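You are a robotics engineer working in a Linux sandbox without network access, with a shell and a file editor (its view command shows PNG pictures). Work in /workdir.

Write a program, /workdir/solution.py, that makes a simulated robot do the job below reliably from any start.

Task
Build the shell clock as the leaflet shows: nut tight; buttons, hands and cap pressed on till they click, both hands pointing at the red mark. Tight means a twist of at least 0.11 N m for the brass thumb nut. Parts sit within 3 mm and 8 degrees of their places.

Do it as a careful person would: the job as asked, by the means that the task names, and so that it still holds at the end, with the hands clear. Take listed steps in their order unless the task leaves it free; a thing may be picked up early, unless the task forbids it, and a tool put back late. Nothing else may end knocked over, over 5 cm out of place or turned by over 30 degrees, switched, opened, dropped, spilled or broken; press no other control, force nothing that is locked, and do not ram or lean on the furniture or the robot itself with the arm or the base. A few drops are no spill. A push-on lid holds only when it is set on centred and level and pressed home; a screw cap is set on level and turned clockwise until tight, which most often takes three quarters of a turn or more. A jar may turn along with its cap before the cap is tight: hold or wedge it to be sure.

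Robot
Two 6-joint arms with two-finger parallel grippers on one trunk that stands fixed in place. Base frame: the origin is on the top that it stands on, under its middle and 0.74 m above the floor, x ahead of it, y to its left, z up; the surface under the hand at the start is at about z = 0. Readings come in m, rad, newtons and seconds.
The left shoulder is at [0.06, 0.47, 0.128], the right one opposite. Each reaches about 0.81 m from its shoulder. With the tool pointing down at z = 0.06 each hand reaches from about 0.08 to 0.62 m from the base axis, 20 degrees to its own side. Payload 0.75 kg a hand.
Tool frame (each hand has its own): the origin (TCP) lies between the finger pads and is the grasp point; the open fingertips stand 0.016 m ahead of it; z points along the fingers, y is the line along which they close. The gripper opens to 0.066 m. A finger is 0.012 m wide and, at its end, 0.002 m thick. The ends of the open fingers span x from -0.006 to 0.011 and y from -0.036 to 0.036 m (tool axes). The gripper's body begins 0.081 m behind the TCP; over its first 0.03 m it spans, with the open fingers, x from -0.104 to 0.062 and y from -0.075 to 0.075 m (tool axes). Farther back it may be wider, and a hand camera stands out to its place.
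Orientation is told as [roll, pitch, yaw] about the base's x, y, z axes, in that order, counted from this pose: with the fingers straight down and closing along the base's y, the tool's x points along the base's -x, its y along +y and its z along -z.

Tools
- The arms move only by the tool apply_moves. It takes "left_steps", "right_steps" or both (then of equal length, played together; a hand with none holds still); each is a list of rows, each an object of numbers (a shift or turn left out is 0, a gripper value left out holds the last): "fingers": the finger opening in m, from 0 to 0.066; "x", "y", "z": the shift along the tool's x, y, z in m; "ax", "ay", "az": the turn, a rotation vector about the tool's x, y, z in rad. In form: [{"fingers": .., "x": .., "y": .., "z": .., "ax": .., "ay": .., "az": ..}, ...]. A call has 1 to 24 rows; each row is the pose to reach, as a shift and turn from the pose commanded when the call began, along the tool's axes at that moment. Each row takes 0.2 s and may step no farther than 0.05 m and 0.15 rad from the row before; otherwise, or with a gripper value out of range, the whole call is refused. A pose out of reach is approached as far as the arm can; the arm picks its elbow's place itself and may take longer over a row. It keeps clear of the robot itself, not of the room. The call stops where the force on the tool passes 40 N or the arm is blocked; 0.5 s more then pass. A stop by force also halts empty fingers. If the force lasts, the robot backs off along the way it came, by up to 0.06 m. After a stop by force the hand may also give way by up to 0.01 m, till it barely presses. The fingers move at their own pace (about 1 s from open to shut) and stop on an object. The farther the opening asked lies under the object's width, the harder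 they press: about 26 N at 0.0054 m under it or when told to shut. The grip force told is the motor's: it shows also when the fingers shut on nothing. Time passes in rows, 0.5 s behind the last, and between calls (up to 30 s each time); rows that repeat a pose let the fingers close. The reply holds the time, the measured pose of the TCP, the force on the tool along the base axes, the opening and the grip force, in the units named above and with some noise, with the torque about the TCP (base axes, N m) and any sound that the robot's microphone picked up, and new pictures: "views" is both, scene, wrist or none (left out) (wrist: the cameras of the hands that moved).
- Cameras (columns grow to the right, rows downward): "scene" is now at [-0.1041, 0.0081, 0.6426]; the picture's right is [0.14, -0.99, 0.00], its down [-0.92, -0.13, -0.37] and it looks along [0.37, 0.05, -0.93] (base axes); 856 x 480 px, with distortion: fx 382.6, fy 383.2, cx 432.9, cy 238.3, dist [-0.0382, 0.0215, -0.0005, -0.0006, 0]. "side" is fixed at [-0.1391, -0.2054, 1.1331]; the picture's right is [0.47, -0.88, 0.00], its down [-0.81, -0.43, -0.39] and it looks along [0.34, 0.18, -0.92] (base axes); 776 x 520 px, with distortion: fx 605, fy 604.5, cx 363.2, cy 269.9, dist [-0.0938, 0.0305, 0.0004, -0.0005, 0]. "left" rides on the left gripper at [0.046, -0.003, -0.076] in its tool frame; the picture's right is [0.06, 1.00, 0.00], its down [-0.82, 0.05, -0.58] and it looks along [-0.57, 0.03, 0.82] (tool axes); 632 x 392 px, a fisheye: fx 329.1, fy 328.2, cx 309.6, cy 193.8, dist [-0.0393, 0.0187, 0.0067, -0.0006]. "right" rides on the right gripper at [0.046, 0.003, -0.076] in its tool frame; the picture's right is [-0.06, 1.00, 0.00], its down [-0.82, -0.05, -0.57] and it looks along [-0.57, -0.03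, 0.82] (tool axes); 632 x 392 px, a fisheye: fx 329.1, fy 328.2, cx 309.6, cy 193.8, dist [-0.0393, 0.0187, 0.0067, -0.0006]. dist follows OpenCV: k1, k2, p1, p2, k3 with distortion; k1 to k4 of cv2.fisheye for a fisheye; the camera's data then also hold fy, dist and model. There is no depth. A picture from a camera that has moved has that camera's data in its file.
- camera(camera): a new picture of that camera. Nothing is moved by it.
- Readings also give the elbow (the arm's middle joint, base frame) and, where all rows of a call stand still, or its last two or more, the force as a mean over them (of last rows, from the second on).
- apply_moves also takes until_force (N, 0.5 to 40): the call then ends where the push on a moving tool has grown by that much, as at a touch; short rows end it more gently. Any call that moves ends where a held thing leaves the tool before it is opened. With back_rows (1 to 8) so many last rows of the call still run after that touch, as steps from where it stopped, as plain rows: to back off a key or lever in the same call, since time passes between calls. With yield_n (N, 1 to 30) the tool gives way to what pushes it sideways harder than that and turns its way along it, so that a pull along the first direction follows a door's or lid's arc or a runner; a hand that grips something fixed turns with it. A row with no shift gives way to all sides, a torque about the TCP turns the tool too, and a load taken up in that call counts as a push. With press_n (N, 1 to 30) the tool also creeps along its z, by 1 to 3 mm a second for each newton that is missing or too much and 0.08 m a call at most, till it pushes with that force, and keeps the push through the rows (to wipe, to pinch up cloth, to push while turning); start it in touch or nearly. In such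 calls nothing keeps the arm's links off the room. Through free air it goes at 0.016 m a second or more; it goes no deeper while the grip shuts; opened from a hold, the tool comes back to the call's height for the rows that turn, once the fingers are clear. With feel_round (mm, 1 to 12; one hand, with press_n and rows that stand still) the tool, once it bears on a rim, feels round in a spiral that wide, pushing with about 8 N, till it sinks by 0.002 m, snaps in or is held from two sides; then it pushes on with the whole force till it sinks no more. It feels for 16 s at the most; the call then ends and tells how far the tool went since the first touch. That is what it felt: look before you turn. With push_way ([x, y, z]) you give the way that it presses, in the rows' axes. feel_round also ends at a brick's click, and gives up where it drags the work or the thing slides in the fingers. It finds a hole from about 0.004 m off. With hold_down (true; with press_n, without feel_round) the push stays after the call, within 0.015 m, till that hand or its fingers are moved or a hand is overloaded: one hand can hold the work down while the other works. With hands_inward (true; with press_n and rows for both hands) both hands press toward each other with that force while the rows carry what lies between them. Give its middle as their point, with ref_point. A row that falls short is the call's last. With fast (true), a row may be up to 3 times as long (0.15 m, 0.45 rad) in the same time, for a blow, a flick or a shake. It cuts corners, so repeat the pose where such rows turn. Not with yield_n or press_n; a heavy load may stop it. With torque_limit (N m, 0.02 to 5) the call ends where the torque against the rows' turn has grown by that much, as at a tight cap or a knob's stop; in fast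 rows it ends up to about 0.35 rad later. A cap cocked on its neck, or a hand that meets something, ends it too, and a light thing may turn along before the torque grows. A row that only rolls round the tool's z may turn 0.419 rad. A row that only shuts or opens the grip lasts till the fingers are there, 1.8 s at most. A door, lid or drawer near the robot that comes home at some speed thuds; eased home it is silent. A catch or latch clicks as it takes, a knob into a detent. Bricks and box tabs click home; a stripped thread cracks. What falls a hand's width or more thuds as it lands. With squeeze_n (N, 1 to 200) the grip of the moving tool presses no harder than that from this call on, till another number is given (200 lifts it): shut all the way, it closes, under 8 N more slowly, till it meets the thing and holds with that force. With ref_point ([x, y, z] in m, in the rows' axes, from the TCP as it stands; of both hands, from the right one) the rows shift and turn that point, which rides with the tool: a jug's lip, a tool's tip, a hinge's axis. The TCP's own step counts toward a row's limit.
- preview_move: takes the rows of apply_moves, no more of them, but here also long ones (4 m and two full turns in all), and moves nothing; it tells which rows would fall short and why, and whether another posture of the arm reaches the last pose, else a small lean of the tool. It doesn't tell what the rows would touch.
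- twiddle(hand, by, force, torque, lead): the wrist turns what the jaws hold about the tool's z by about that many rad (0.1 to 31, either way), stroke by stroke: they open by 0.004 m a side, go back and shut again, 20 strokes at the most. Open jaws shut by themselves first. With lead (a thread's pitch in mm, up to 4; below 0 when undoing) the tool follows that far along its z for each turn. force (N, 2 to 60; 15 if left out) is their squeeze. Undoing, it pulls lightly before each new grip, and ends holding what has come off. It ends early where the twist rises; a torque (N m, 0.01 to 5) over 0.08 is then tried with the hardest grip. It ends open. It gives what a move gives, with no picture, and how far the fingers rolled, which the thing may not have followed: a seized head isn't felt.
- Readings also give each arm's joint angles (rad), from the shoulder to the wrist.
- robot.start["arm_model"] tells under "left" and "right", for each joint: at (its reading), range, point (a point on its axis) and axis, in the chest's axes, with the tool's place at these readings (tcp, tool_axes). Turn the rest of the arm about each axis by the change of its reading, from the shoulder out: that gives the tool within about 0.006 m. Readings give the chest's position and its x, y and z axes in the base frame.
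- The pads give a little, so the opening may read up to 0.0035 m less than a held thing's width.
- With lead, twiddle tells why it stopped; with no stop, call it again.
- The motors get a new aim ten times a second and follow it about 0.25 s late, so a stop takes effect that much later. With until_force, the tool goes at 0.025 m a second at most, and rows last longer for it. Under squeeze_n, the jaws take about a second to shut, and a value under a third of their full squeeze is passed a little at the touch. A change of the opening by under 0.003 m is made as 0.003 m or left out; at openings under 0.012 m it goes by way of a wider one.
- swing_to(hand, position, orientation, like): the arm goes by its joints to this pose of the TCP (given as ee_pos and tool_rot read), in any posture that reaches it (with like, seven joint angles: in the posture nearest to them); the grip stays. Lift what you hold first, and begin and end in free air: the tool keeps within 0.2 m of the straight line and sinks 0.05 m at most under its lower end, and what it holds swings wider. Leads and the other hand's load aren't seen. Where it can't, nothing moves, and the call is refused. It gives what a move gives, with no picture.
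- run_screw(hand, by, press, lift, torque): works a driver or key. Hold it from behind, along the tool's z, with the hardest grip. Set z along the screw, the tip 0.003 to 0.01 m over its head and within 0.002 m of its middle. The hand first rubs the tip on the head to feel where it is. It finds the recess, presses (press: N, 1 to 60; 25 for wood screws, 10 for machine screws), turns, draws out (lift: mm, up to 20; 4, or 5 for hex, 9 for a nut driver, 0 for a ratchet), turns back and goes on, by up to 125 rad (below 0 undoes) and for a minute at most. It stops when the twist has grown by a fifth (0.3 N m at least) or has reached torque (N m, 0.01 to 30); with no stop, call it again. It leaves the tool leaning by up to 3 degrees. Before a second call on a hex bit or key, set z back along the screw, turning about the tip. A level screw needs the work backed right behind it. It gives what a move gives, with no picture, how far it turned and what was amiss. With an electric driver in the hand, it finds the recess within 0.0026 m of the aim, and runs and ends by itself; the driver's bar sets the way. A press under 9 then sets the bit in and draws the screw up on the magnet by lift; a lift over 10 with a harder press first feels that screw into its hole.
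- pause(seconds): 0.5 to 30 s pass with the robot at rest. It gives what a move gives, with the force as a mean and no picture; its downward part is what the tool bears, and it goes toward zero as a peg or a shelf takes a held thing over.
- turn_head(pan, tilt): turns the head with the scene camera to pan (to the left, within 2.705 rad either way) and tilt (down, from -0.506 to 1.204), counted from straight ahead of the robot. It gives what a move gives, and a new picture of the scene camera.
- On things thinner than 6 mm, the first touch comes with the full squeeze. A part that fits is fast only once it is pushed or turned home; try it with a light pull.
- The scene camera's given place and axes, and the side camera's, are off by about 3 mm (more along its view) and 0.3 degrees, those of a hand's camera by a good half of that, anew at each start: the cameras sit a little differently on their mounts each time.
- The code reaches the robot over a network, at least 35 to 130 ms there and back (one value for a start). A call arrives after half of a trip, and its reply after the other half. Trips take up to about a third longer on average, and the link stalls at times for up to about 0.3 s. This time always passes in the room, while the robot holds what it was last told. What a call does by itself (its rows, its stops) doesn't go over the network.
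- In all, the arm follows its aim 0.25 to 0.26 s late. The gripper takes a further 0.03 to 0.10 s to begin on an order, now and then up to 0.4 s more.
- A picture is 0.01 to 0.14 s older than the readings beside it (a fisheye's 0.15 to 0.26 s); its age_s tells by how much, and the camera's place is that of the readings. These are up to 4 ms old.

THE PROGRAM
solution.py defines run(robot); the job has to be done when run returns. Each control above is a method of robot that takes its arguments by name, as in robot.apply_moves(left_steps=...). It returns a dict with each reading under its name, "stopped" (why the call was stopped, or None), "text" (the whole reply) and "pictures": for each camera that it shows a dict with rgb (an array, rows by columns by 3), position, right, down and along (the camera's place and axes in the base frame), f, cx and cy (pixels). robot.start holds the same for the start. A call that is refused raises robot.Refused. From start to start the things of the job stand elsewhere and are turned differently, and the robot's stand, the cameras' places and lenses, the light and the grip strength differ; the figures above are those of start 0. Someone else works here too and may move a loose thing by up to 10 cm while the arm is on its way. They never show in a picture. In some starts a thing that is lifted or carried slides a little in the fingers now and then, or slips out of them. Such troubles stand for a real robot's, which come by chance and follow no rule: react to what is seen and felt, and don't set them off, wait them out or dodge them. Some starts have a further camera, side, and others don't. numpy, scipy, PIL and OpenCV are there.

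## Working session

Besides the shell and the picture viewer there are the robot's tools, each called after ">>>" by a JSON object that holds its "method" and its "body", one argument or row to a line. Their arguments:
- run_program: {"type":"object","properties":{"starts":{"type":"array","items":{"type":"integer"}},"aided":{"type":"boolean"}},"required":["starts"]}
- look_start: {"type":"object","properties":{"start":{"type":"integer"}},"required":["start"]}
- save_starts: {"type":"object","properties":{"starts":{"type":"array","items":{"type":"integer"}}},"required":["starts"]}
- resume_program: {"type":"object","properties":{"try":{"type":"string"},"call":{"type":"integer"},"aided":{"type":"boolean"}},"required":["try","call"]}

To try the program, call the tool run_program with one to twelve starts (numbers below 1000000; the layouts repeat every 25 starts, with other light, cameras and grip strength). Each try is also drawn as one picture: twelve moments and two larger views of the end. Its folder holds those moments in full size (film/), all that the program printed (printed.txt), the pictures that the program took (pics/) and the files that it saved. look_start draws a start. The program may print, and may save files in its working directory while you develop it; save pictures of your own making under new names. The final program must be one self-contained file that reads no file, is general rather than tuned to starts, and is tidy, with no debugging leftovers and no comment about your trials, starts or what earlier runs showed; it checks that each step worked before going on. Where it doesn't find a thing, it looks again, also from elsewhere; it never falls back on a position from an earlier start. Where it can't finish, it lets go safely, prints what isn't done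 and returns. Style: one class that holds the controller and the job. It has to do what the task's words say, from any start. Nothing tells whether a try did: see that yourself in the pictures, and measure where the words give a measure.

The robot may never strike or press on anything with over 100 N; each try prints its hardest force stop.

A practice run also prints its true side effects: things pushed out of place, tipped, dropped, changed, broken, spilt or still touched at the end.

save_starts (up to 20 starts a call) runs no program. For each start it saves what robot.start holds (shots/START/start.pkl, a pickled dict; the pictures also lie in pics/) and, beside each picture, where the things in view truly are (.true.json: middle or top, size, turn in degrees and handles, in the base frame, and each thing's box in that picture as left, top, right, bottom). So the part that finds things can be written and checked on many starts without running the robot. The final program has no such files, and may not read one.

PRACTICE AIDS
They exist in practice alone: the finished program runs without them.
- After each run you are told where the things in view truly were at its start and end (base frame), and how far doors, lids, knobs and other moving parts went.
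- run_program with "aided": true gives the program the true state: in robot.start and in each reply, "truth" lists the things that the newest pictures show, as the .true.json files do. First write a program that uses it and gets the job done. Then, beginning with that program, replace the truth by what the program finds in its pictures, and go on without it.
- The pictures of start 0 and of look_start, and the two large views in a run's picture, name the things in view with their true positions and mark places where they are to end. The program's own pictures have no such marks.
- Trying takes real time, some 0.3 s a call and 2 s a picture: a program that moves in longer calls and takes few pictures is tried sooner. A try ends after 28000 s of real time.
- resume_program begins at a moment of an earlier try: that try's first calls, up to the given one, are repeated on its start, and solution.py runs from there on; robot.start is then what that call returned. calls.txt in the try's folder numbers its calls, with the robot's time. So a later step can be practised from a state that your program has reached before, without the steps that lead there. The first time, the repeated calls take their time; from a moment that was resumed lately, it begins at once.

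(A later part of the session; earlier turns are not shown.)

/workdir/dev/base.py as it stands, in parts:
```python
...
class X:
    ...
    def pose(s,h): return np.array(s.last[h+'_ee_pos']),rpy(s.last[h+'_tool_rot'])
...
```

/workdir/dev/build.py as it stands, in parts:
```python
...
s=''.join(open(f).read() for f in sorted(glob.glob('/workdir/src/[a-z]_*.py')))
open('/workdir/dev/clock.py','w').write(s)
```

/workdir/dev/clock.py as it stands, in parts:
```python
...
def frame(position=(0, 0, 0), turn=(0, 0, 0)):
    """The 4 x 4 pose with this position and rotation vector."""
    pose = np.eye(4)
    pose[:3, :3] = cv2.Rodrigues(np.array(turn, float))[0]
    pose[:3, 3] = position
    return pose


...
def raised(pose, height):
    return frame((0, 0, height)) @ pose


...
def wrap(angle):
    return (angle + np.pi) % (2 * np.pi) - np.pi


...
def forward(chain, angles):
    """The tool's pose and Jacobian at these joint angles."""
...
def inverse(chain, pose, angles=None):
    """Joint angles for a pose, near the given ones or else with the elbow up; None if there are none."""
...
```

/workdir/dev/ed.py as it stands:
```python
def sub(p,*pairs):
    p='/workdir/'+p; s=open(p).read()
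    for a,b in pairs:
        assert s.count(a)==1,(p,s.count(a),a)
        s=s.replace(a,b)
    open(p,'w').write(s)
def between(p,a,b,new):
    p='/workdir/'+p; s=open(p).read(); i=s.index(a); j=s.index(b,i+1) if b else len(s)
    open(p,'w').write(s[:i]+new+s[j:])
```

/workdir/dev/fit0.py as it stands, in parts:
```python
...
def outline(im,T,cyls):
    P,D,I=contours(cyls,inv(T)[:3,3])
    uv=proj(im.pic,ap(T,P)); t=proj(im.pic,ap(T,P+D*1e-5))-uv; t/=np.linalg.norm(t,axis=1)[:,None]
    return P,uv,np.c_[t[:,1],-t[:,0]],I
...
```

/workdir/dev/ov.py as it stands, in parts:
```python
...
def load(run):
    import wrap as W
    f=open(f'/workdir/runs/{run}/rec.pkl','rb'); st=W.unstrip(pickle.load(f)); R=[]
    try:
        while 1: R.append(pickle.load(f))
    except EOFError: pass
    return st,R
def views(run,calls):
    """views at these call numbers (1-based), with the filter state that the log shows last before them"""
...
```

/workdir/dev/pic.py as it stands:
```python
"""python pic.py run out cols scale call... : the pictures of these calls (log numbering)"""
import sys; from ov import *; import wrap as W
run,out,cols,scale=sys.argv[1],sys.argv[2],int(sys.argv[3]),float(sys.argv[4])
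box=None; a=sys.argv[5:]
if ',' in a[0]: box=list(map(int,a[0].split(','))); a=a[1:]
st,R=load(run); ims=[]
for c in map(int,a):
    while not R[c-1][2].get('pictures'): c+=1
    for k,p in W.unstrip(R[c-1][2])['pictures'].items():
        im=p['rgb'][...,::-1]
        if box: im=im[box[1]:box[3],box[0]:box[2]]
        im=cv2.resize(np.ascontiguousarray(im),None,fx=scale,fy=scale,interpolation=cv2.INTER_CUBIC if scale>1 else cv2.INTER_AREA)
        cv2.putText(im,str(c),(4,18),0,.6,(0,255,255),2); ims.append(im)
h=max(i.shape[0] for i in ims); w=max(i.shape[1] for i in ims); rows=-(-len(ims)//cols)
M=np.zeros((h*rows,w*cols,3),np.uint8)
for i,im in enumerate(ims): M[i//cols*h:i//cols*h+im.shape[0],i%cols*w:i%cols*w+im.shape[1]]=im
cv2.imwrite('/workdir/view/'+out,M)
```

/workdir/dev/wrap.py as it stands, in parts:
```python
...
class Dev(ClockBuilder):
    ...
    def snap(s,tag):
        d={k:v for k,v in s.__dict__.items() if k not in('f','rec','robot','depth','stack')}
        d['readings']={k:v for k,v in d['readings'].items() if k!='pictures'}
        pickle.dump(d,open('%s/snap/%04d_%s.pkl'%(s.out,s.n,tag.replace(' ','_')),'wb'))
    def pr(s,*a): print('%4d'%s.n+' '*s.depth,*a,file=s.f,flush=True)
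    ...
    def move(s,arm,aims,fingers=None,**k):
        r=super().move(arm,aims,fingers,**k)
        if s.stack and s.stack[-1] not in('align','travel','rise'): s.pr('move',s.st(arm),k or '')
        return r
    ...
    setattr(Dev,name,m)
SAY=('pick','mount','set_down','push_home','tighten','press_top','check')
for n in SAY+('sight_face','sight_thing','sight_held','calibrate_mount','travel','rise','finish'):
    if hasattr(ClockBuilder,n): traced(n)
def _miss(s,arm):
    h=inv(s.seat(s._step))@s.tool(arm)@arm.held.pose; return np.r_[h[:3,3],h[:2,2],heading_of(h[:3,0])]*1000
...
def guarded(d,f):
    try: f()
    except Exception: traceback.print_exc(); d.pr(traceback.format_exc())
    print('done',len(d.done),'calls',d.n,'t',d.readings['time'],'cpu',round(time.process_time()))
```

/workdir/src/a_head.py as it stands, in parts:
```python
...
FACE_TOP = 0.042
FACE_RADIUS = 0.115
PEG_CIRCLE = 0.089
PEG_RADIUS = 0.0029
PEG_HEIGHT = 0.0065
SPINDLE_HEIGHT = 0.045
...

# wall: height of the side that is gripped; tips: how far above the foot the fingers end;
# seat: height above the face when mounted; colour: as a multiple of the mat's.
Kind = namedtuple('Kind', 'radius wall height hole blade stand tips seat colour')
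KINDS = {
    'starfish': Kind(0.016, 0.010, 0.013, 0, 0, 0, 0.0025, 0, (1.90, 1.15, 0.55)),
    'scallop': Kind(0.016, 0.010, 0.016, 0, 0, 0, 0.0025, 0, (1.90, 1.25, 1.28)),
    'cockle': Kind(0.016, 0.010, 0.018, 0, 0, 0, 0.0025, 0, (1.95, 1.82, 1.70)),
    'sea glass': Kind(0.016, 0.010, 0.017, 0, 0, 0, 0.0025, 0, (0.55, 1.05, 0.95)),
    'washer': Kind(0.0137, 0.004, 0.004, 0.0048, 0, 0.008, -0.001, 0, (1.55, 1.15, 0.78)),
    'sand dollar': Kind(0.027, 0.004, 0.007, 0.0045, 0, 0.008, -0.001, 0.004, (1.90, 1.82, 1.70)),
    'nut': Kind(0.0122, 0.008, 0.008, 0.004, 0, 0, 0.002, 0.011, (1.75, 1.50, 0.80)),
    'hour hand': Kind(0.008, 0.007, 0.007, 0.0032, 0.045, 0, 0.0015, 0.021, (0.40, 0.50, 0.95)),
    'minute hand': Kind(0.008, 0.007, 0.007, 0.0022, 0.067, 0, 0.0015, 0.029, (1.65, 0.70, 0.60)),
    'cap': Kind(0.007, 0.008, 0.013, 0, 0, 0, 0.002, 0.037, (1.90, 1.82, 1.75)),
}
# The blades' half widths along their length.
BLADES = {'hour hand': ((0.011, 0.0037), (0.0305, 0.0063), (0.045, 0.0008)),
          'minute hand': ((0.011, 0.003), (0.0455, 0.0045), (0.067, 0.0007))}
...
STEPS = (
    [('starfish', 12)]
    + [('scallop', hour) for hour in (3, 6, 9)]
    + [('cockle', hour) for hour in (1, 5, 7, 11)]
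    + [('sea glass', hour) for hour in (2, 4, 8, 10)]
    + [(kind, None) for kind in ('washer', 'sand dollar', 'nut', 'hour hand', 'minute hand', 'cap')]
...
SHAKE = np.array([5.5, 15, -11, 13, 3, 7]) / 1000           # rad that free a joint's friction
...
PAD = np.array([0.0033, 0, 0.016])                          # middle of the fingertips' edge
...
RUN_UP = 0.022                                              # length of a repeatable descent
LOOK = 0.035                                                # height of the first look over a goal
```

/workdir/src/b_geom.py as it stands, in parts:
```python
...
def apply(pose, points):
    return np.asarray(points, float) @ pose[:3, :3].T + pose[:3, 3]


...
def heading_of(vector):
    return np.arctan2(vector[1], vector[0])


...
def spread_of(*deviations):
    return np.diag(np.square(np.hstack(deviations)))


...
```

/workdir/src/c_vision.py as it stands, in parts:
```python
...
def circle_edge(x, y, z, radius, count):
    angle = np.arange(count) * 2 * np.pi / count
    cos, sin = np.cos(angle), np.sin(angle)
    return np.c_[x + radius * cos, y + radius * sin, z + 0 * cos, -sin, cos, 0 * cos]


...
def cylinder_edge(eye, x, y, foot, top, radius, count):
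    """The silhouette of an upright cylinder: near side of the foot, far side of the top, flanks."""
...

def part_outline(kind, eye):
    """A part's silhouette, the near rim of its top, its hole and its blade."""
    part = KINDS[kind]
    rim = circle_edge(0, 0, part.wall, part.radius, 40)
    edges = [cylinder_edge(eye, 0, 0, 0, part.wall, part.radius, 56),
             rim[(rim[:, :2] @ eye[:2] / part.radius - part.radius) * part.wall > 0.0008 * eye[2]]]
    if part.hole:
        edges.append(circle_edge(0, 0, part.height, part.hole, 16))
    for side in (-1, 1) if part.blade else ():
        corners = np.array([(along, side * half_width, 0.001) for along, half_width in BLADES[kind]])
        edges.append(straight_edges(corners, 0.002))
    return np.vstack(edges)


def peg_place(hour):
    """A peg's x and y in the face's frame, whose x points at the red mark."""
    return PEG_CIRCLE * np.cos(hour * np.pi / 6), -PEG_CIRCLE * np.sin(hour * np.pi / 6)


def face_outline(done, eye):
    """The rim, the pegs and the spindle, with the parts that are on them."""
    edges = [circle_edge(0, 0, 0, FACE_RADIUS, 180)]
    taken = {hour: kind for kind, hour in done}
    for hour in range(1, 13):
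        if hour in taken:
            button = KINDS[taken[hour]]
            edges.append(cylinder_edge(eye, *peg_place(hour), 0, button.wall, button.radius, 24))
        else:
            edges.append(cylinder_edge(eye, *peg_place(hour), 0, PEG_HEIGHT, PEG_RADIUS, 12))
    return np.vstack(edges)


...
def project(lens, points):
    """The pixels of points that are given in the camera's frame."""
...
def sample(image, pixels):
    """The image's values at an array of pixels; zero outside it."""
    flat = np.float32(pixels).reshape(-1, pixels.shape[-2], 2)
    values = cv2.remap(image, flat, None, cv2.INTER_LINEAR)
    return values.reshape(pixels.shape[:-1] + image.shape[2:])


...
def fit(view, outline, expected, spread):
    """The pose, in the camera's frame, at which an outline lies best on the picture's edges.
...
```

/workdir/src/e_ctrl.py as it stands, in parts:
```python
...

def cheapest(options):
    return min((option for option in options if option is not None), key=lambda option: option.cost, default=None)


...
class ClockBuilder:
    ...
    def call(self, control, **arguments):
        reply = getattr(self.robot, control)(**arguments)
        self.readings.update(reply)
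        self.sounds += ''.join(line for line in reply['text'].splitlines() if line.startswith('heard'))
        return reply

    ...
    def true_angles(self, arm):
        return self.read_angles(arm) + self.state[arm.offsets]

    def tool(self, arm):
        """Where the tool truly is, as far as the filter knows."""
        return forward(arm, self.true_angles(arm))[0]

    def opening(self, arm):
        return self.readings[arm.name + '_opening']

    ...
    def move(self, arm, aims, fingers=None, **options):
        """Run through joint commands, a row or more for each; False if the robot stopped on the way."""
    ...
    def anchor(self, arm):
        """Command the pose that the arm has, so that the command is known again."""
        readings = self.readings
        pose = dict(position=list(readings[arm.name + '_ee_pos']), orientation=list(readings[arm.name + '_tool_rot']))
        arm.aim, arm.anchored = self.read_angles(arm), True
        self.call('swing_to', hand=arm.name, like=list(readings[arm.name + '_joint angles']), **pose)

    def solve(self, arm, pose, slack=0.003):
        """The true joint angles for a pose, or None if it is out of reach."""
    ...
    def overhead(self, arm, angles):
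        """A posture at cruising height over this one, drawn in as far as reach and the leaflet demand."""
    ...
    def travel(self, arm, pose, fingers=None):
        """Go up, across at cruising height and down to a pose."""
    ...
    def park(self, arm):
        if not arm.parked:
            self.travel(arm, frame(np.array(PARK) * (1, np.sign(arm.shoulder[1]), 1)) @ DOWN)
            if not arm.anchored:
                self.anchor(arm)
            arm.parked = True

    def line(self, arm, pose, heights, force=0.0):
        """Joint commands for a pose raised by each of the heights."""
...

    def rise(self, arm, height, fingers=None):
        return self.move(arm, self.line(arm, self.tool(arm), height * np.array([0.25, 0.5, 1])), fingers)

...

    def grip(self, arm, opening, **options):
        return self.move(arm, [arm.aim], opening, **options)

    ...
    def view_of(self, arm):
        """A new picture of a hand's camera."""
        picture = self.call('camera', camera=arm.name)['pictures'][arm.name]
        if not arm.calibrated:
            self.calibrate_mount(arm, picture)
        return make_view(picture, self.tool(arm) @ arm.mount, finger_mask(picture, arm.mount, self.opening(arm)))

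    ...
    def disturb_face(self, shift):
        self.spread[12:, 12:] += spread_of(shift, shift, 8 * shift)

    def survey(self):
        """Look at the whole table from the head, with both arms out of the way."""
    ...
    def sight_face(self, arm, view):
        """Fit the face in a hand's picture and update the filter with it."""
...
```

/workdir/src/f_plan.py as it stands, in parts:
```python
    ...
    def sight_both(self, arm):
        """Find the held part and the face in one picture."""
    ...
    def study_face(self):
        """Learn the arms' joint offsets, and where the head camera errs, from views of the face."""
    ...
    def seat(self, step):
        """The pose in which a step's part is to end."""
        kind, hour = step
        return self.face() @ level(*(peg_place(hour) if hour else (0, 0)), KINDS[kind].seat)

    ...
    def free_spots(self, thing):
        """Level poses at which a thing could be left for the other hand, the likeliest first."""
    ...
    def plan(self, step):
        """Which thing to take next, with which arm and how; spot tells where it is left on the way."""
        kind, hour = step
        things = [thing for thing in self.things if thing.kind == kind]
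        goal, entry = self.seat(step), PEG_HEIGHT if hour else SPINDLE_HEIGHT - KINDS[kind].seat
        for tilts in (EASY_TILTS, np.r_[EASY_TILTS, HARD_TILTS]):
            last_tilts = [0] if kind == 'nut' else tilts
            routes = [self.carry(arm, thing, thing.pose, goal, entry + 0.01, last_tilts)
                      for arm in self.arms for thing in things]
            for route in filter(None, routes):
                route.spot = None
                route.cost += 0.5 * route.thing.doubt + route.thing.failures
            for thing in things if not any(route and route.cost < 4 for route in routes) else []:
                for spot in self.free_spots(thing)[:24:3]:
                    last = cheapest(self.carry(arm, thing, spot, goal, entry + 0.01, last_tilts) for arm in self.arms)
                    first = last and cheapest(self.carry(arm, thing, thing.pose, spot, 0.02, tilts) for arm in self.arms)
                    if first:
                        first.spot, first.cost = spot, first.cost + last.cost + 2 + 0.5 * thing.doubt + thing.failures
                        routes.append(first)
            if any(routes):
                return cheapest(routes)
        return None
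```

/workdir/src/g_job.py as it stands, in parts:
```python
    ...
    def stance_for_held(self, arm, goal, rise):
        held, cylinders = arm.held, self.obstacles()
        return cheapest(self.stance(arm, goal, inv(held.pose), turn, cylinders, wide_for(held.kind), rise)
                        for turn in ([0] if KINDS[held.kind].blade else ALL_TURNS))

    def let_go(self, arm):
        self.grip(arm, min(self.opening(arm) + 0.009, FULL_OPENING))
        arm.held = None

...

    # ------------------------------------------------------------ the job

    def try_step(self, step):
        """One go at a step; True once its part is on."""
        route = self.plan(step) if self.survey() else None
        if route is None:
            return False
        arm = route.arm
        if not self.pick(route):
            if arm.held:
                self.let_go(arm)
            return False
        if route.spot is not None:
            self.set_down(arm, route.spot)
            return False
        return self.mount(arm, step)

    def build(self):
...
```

View /workdir/view/a.png

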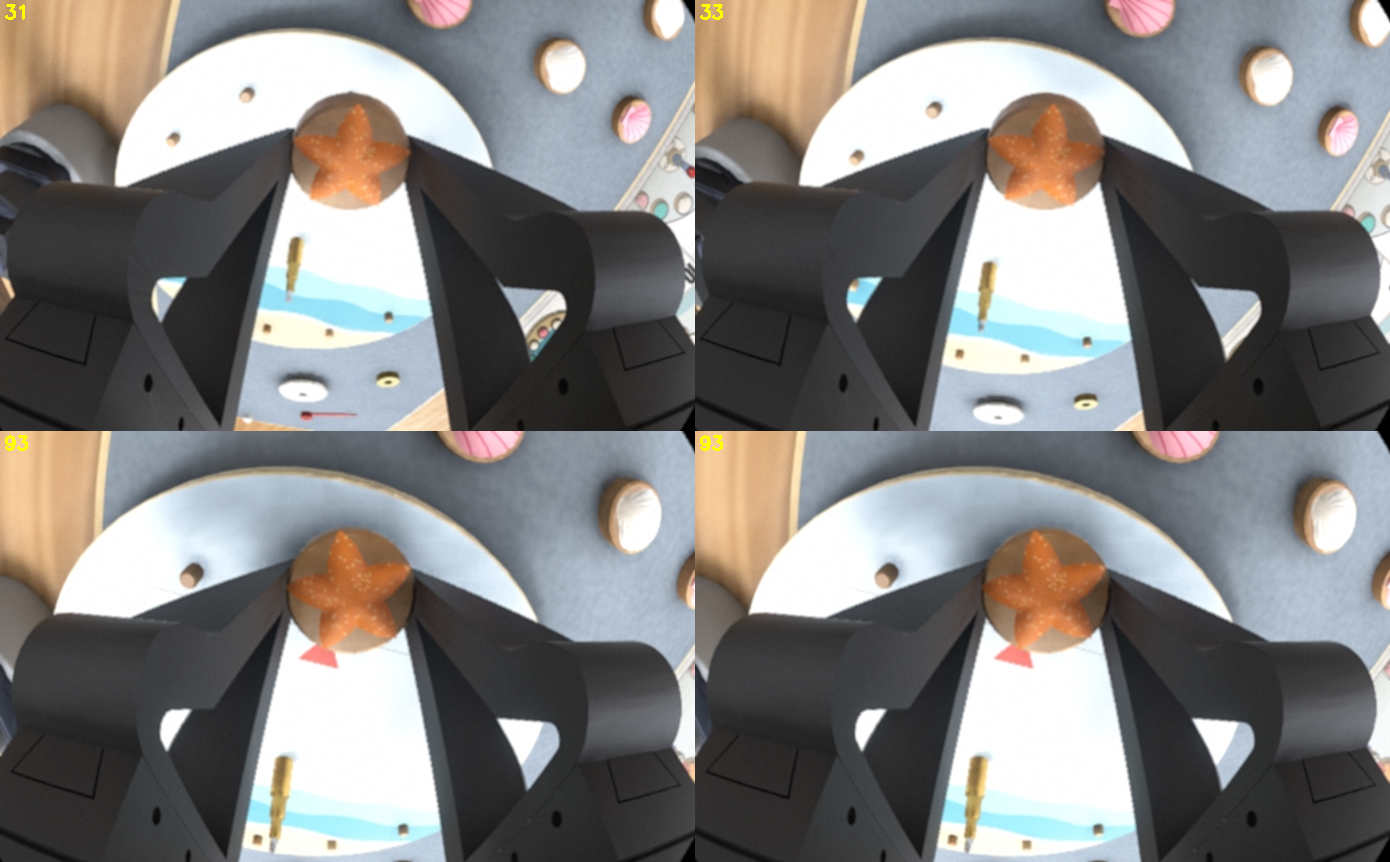

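```bash
cd /workdir
cd dev; cat ed.py; cat > /tmp/e.py <<'E'
import sys; sys.path.insert(0,'/workdir/dev')
from ed import *
between('src/a_head.py','# wall: height','# The blades', '''# wall: height of the side that is gripped; tips: how far above the foot the fingers end;
# ledge: height above the face of the tightest step that the hole has to pass;
# seat: height above the face when mounted; colour: as a multiple of the mat's.
Kind = namedtuple('Kind', 'radius wall bevel height hole blade stand tips ledge seat colour')
KINDS = {kind: Kind(*np.array(sizes) / 1000, colour) for kind, sizes, colour in (
    ('starfish', (16, 10, 1, 13, 0, 0, 0, 2.5, 6.5, 0), (1.90, 1.15, 0.55)),
    ('scallop', (16, 10, 1, 16, 0, 0, 0, 2.5, 6.5, 0), (1.90, 1.25, 1.28)),
    ('cockle', (16, 10, 1, 18, 0, 0, 0, 2.5, 6.5, 0), (1.95, 1.82, 1.70)),
    ('sea glass', (16, 10, 1, 17, 0, 0, 0, 2.5, 6.5, 0), (0.55, 1.05, 0.95)),
    ('washer', (13.7, 4, 0, 4, 4.8, 0, 8, -1, 18.5, 0), (1.55, 1.15, 0.78)),
    ('sand dollar', (27, 4, 0, 7, 4.5, 0, 8, -1, 18.5, 4), (1.90, 1.82, 1.70)),
    ('nut', (12.2, 8, 0, 8, 4, 0, 0, 2, 18.5, 11), (1.75, 1.50, 0.80)),
    ('hour hand', (8, 7, 0, 7, 3.2, 45, 0, 1.5, 28, 21), (0.40, 0.50, 0.95)),
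    ('minute hand', (8, 7, 0, 7, 2.2, 67, 0, 1.5, 37, 29), (1.65, 0.70, 0.60)),
    ('cap', (7, 8, 0, 13, 0, 0, 0, 2, 45, 37), (1.90, 1.82, 1.75)),
)}
''')
sub('src/a_head.py',('FACE_RADIUS = 0.115\n','FACE_RADIUS = 0.1148\nFACE_THICKNESS = 0.010\n'))
sub('src/c_vision.py' if 'def part_outline' in open('/workdir/src/c_vision.py').read() else 'src/b_geom.py',
 ('''    rim = circle_edge(0, 0, part.wall, part.radius, 40)
    edges = [cylinder_edge(eye, 0, 0, 0, part.wall, part.radius, 56),''','''    rim = circle_edge(0, 0, part.wall - part.bevel, part.radius, 40)
    edges = [cylinder_edge(eye, 0, 0, part.bevel, part.wall - part.bevel, part.radius, 56),'''),
 ('edges = [circle_edge(0, 0, 0, FACE_RADIUS, 180)]','edges = [cylinder_edge(eye, 0, 0, -FACE_THICKNESS, 0, FACE_RADIUS, 180)]'),
 ('cylinder_edge(eye, *peg_place(hour), 0, button.wall, button.radius, 24)','cylinder_edge(eye, *peg_place(hour), button.bevel, button.wall - button.bevel, button.radius, 24)'))
E
python /tmp/e.py; python build.py; cat > m4.py <<'E'
from ov import *
ims=[]
for run,calls in (('011_start2',[163]),('011_start0',[36,40,52])):
  for c,v in views(run,calls).items():
    f=fit(v,lambda e:face_outline([],e),inv(v.pose)@v.face,spread_of([.0007]*3,[.003]*3)); print(c,f.score,f.step*1000,(v.pose@f.pose)[:3,3]*1000)
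    a,r=np.meshgrid(np.linspace(0,2*np.pi,1500),np.arange(.110,.120,.0001))
    px=project(v.lens,apply(f.pose,np.dstack([r*np.cos(a),r*np.sin(a),0*r])))
    im=sample(np.ascontiguousarray(v.rgb[...,::-1]),px); e=inv(f.pose)[:3,3]
    for p in face_outline([],e)[:180,:3]:
        q=e+(p-e)*e[2]/(e[2]-p[2]); cv2.circle(im,(int(heading_of(q)%(2*np.pi)/2/np.pi*1500),int((norm(q[:2])-.11)*1e4)),1,(0,255,0),-1)
    ims.append(im)
cv2.imwrite('../view/a.png',np.vstack(ims))
E
python m4.py
```

```text
def sub(p,*pairs):
    p='/workdir/'+p; s=open(p).read()
    for a,b in pairs:
        assert s.count(a)==1,(p,s.count(a),a)
        s=s.replace(a,b)
    open(p,'w').write(s)
def between(p,a,b,new):
    p='/workdir/'+p; s=open(p).read(); i=s.index(a); j=s.index(b,i+1) if b else len(s)
    open(p,'w').write(s[:i]+new+s[j:])
163 0.8203349305798532 [ 0.0  0.2  0.2  0.4  0.1 -0.8] [295.2  41.6  42.2]
36 0.7690487609339292 [ 0.2 -0.0  0.1  0.3  0.8 -0.7] [183.3  28.0  42.1]
40 0.7207139760933734 [ 1.2 -0.3  0.1 -1.0  1.6 -5.4] [184.0  27.5  42.1]
52 0.7541408148187145 [ 1.2 -0.2 -0.1 -1.1  1.9 -4.5] [183.9  27.6  41.9]
```

View /workdir/view/a.png

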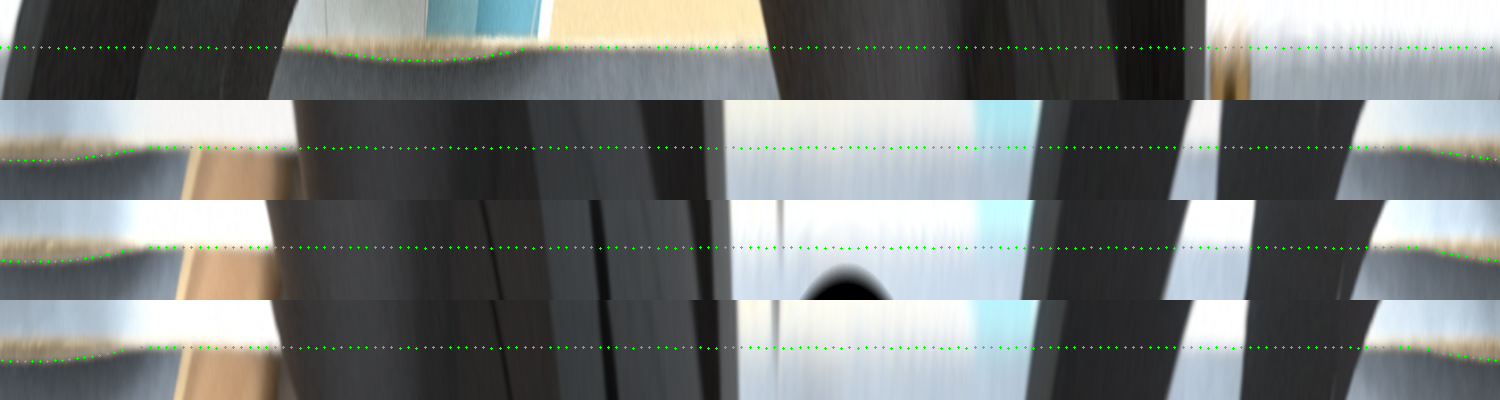

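```bash
cd /workdir/dev; cat > m5.py <<'E'
from ov import *
import os
np.set_printoptions(precision=1,suppress=True,linewidth=200,floatmode='fixed')
rows=[]
for run in ('009_start0','009_start2','010_start0','010_start8','011_start0','011_start2','011_start3'):
    st,R=load(run)
    for ct,k,o in R:
        if ct!='apply_moves': continue
        for h,sy in(('left',.47),('right',-.47)):
            s=k.get(h+'_steps')
            if s and len(s)>=15 and s[-1]==s[-2] and s[-1]['z']-s[-8]['z']>.015 and len(s)<=17:
                p=np.array(o[h+'_ee_pos']); rows.append((run,h,norm(p[:2]-(.06,sy)),o[h+'_contact_force'][2]))
for run in sorted({r[0] for r in rows}):
  for h in('left','right'):
    for lo,hi in((0,.35),(.35,.45),(.45,.52),(.52,.7)):
        F=np.array([r[3] for r in rows if r[:2]==(run,h) and lo<r[2]<=hi])
        if len(F)>3: print(run,h,lo,hi,len(F),np.percentile(F,[0,25,50,75,100]))
E
python m5.py
```

```text
010_start0 left 0 0.35 5 [1.4 1.4 1.5 1.5 2.0]
010_start0 left 0.45 0.52 5 [0.7 0.8 1.4 2.1 2.1]
010_start0 left 0.52 0.7 5 [0.4 1.2 1.7 1.8 1.9]
010_start8 left 0 0.35 5 [1.7 1.8 2.0 2.4 2.5]
010_start8 left 0.45 0.52 6 [-2.5  0.8  1.6  1.9  2.5]
010_start8 left 0.52 0.7 5 [1.1 1.4 2.0 2.1 2.5]
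011_start0 left 0 0.35 5 [ 2.1  2.1  2.6  3.8 10.8]
011_start0 left 0.35 0.45 25 [0.7 2.0 2.3 2.8 9.8]
011_start2 left 0 0.35 5 [ 2.0  2.1  3.2  5.1 11.0]
011_start2 left 0.35 0.45 24 [1.0 1.5 2.0 2.6 8.8]
011_start2 left 0.52 0.7 25 [0.1 1.4 1.9 2.2 3.2]
011_start3 left 0 0.35 4 [2.3 2.4 2.5 2.5 2.6]
011_start3 left 0.35 0.45 4 [1.7 1.9 2.2 2.4 2.5]
011_start3 left 0.45 0.52 10 [-1.7  0.2  0.8  1.8  2.5]
011_start3 left 0.52 0.7 28 [-1.6  0.2  0.8  1.9  3.7]
```

```bash
cd /workdir/dev; cat > /tmp/e.py <<'E'
import sys; sys.path.insert(0,'/workdir/dev')
from ed import *
between('src/e_ctrl.py','    def rise(self','    def grip(self','''    def rise(self, arm, height):
        return self.move(arm, self.line(arm, self.tool(arm), height * np.array([0.15, 0.5, 1, 1, 1])))

    def descend(self, arm, pose, run_up=RUN_UP):
        """Come straight down to a pose.

        A fading shake at the top frees the joints from their friction, so that each descent
        ends like the last one and its miss can be learnt.
        """
        descent = self.line(arm, pose, run_up * np.array([1, 0.75, 0.5, 0.3, 0.15, 0.05, 0, 0]))
        shake = [descent[0] + SHAKE * size * (-1) ** i for i, size in enumerate(np.linspace(2, 0.7, 6))]
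        return self.move(arm, descent[:1] + shake + descent)

    def learn_lag(self, arm, pose, share):
        """Take a share of the tool's miss of a pose into the next commands."""
        angles = self.true_angles(arm)
        goal = inverse(arm, pose, angles)
        if goal is not None:
            arm.lag = np.clip(arm.lag + share * (goal - angles), -0.03, 0.03)

    def miss_of(self, arm, pose):
        return apply(self.tool(arm), PAD) - apply(pose, PAD)

    def align(self, arm, pose, tolerance, tries=5):
        """Come down to a pose in free air, again and again till the fingertips' miss is small."""
        for attempt in range(tries):
            if inverse(arm, pose, self.true_angles(arm)) is None or not self.descend(arm, pose):
                return np.full(3, np.inf)
            miss = self.miss_of(arm, pose)
            if norm(miss[:2]) < tolerance * (1 + attempt / 5) and abs(miss[2]) < 0.001 + 2 * tolerance:
                break
            self.learn_lag(arm, pose, 1 / (1.2 + attempt / 2))
        return miss

    def push_of(self, arm):
        return self.readings[arm.name + '_contact_force'][2]

    def sink(self, arm, pose, start, floor, force=TOUCH):
        """Lower the tool from one commanded height over a pose till it is at another; False if it bears first."""
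        height = start
        while self.miss_of(arm, pose)[2] > floor:
            if self.push_of(arm) > force or height < floor - 0.012:
                return False
            stride = np.clip((self.miss_of(arm, pose)[2] - floor) / 2, 0.0015, 0.003)
            height -= stride
            if not self.move(arm, self.line(arm, pose, [height + stride / 2, height])):
                return False
        return True

''')
sub('src/a_head.py',("LOOK = 0.035 ","TOUCH = 6.5                                                 # newtons read when the tool bears lightly\nLOOK = 0.035 "))
sub('src/e_ctrl.py',("def cheapest(","""def likeliest_hole(misses):
    \"\"\"Where to try next, from the place that was seen, after touches at these offsets found no hole.\"\"\"
    steps = np.arange(-14, 15) * 0.00025
    places = np.dstack(np.meshgrid(steps, steps))
    chance = (1 + (norm(places, axis=2) / 0.001) ** 2) ** -2
    for miss in misses:
        chance *= 1 - 0.85 * np.exp(-(norm(places - miss, axis=2) / 0.0006) ** 2)
    return places.reshape(-1, 2)[ndimage.gaussian_filter(chance, 2, mode='constant').argmax()]


def cheapest("""))
between('src/g_job.py','    def let_go(','    # ------------------------------------------------------------ the job','''    def let_go(self, arm, height):
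        """Open the fingers a little and lift them clear."""
        self.grip(arm, self.opening(arm) + 0.009)
        arm.held = None
        self.rise(arm, height)

    def set_down(self, arm, spot):
        """Leave the held part at a free spot."""
        stance = self.stance_for_held(arm, spot, 0.02)
        if stance is None or not self.travel(arm, raised(stance.tool, 0.02)):
            return False
        self.align(arm, raised(stance.tool, 0.006), 0.002)
        self.sink(arm, stance.tool, 0.006, 0)
        self.let_go(arm, 0.03)
        return True

    def goal_for(self, arm, step, turn):
        """The tool's pose at which the held part, turned so about its axis, is on its seat."""
        return self.seat(step) @ frame(turn=(0, 0, np.radians(turn))) @ inv(arm.held.pose)

    def insert(self, arm, step, turn):
        """Feel for the peg with light touches; the tool's pose at the seat once the hole has taken it, or None."""
        kind, hour = step
        ledge = KINDS[kind].ledge - KINDS[kind].seat
        run_up = max(RUN_UP, self.entry(step) + 0.005 - ledge)
        self.align(arm, raised(self.goal_for(arm, step, turn), self.entry(step) + 0.005), 0.0007)
        misses = []
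        while len(misses) < 12 and self.sight_both(arm):
            goal = self.goal_for(arm, step, turn)
            aim = frame((*likeliest_hole(misses), 0)) @ goal
            if not self.descend(arm, raised(aim, ledge - 0.0005), run_up):
                return None
            misses.append(self.miss_of(arm, goal)[:2])
            reached = raised(aim, self.miss_of(arm, aim)[2])
            entered = self.sink(arm, aim, ledge - 0.0005, ledge - 0.0028)
            if entered:
                return aim
            self.learn_lag(arm, reached, 0.6)
            self.rise(arm, run_up)
        return None

    def clicked(self):
        return self.sounds.rfind('snap') > self.sounds.rfind('pop')

    def push_home(self, arm, goal, forces):
        """Push down harder and harder till the part clicks, then ease off."""
        for force in forces:
            if self.clicked() or not self.move(arm, self.line(arm, goal, [0] * 3, force)):
                break
        self.move(arm, self.line(arm, goal, [0] * 2, 5))

    def press_top(self, arm, step, tool):
        """Press on a part from above with the fingertips, the tool leaning as in the given pose."""
        part = KINDS[step[0]]
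        self.grip(arm, 2 * part.hole + 0.002 if part.hole else 0)
        goal = frame(apply(self.seat(step), (0, 0, part.height)) - apply(tool, PAD)) @ tool
        self.align(arm, raised(goal, 0.012), 0.001)
        self.sink(arm, goal, 0.012, -0.003)
        self.push_home(arm, goal, (12, 20, 27, 33))
        self.rise(arm, LOOK)

    def sits(self, arm, step):
        """Whether a hand's picture shows the step's part on its seat."""
        view = self.view_of(arm)
        part, seen = KINDS[step[0]], self.sight_face(arm, view)
        found = fit(view, partial(part_outline, step[0]), inv(view.pose) @ self.seat(step),
                    spread_of(0.001, 0.001, 0.003, 0.02, 0.02, 0.05))
        return seen and found.score > 0.6 and norm(found.step[:3]) < 0.003 and abs(found.step[5]) < 0.12

    def entry(self, step):
        """How high over its seat a part has to be to clear its peg or the spindle."""
        kind, hour = step
        return PEG_HEIGHT if hour else SPINDLE_HEIGHT - KINDS[kind].seat

    def mount(self, arm, step):
        """Put the held part on its peg or on the spindle."""
        rise = self.entry(step) + 0.005 + RUN_UP
        stance = self.stance_for_held(arm, self.seat(step), self.entry(step) + 0.01)
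        if stance is None:
            return False
        over = self.overhead(arm, self.solve(arm, raised(stance.tool, self.entry(step) + 0.01)))
        if not self.travel(arm, forward(arm, over)[0]) or not self.sight_both(arm):
            return False
        self.sounds = ''
        goal = self.insert(arm, step, stance.turn)
        return goal is not None and self.finish(arm, step, goal)

    def finish(self, arm, step, goal):
        """Bring a part that is on its peg home, let it go and look at it."""
        kind = step[0]
        self.sink(arm, goal, self.miss_of(arm, goal)[2], 0.002 if KINDS[kind].stand else 0.0007, TOUCH + 3)
        if kind == 'nut':
            return self.tighten(arm, goal)
        loose = KINDS[kind].stand > 0
        if not loose:
            self.push_home(arm, goal, (8, 13, 18))
        self.let_go(arm, max(LOOK, self.entry(step) + 0.015))
        self.disturb_face(0.002)
        sits = self.sits(arm, step)
        if not loose and not self.clicked():
            self.press_top(arm, step, goal)
        return loose or self.clicked()

    def tighten(self, arm, goal):
        return False

''')
sub('src/g_job.py',("""            if arm.held:
                self.let_go(arm)
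""","""            if arm.held:
                self.let_go(arm, LOOK)
"""),("        return self.mount(arm, step)\n","""        if self.mount(arm, step):
            return True
        if arm.held:
            self.rise(arm, 0.05)
            any(self.set_down(arm, spot) for spot in self.free_spots(route.thing))
        return False
"""))
sub('src/f_plan.py',("goal, entry = self.seat(step), PEG_HEIGHT if hour else SPINDLE_HEIGHT - KINDS[kind].seat","goal, entry = self.seat(step), self.entry(step)"),("        kind, hour = step\n        things =","        kind = step[0]\n        things ="))
sub('dev/wrap.py',("SAY=('pick','mount','set_down','push_home','tighten','press_top','check')","SAY=('pick','mount','set_down','tighten','press_top','sits','insert','sink')"),
 ("for n in SAY+('sight_face',","for n in SAY+('push_home','descend','sight_face',"),
 ("        if s.stack and s.stack[-1] not in('align','travel','rise'): s.pr('move',s.st(arm),k or '')",
  """        if s.stack and s.stack[-1] not in('align','travel','rise') and 'align' not in s.stack:
            s.pr(s.stack[-1],s.st(arm) if not arm.held else 'held-seat %s F %s op %.1f'%(s._miss(arm)[:3],np.array(s.readings[arm.name+'_contact_force']),s.opening(arm)*1000),k or '')"""))
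E
python /tmp/e.py; python build.py; cat > ../solution.py <<'E'
import sys; sys.path.insert(0,'/workdir/dev')
from wrap import *
START=int(os.getcwd().split('start')[-1])
class D(Dev):
    def tighten(s,arm,goal):
        s.snap('tighten'); s.stack.append('tighten')
        for k in range(10):
            o=s.call('twiddle',hand=arm.name,by=6.3,force=15,torque=0.15,lead=1.0)
            s.pr('tw',s.st(arm),o['stopped'])
            v=s.view_of(arm); s.disturb_face(.003); s.sight_face(arm,v)
            s.fit(v,partial(part_outline,'nut'),inv(v.pose)@raised(s.seat(s._step),.003),spread_of(.001,.001,.004,.02,.02,.01))
            if o['stopped']: break
        s.anchor(arm); arm.held=None; s.rise(arm,.05); s.sits(arm,s._step); s.stack.pop()
        return True
def run(robot):
    d=D(robot)
    def job():
        for arm in d.arms: d.anchor(arm)
        d.call('turn_head', pan=0.0, tilt=1.15)
        d.survey(); d.study_face()
        for step in (STEPS[12:] if START in(2,3,5,6) else STEPS[:8]):
            if any(d.try_step(step) for _ in range(3)): d.done.append(step)
            elif not step[1]: break
        for arm in d.arms: d.park(arm)
    guarded(d,job)
E
```

```text
(no output)
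```

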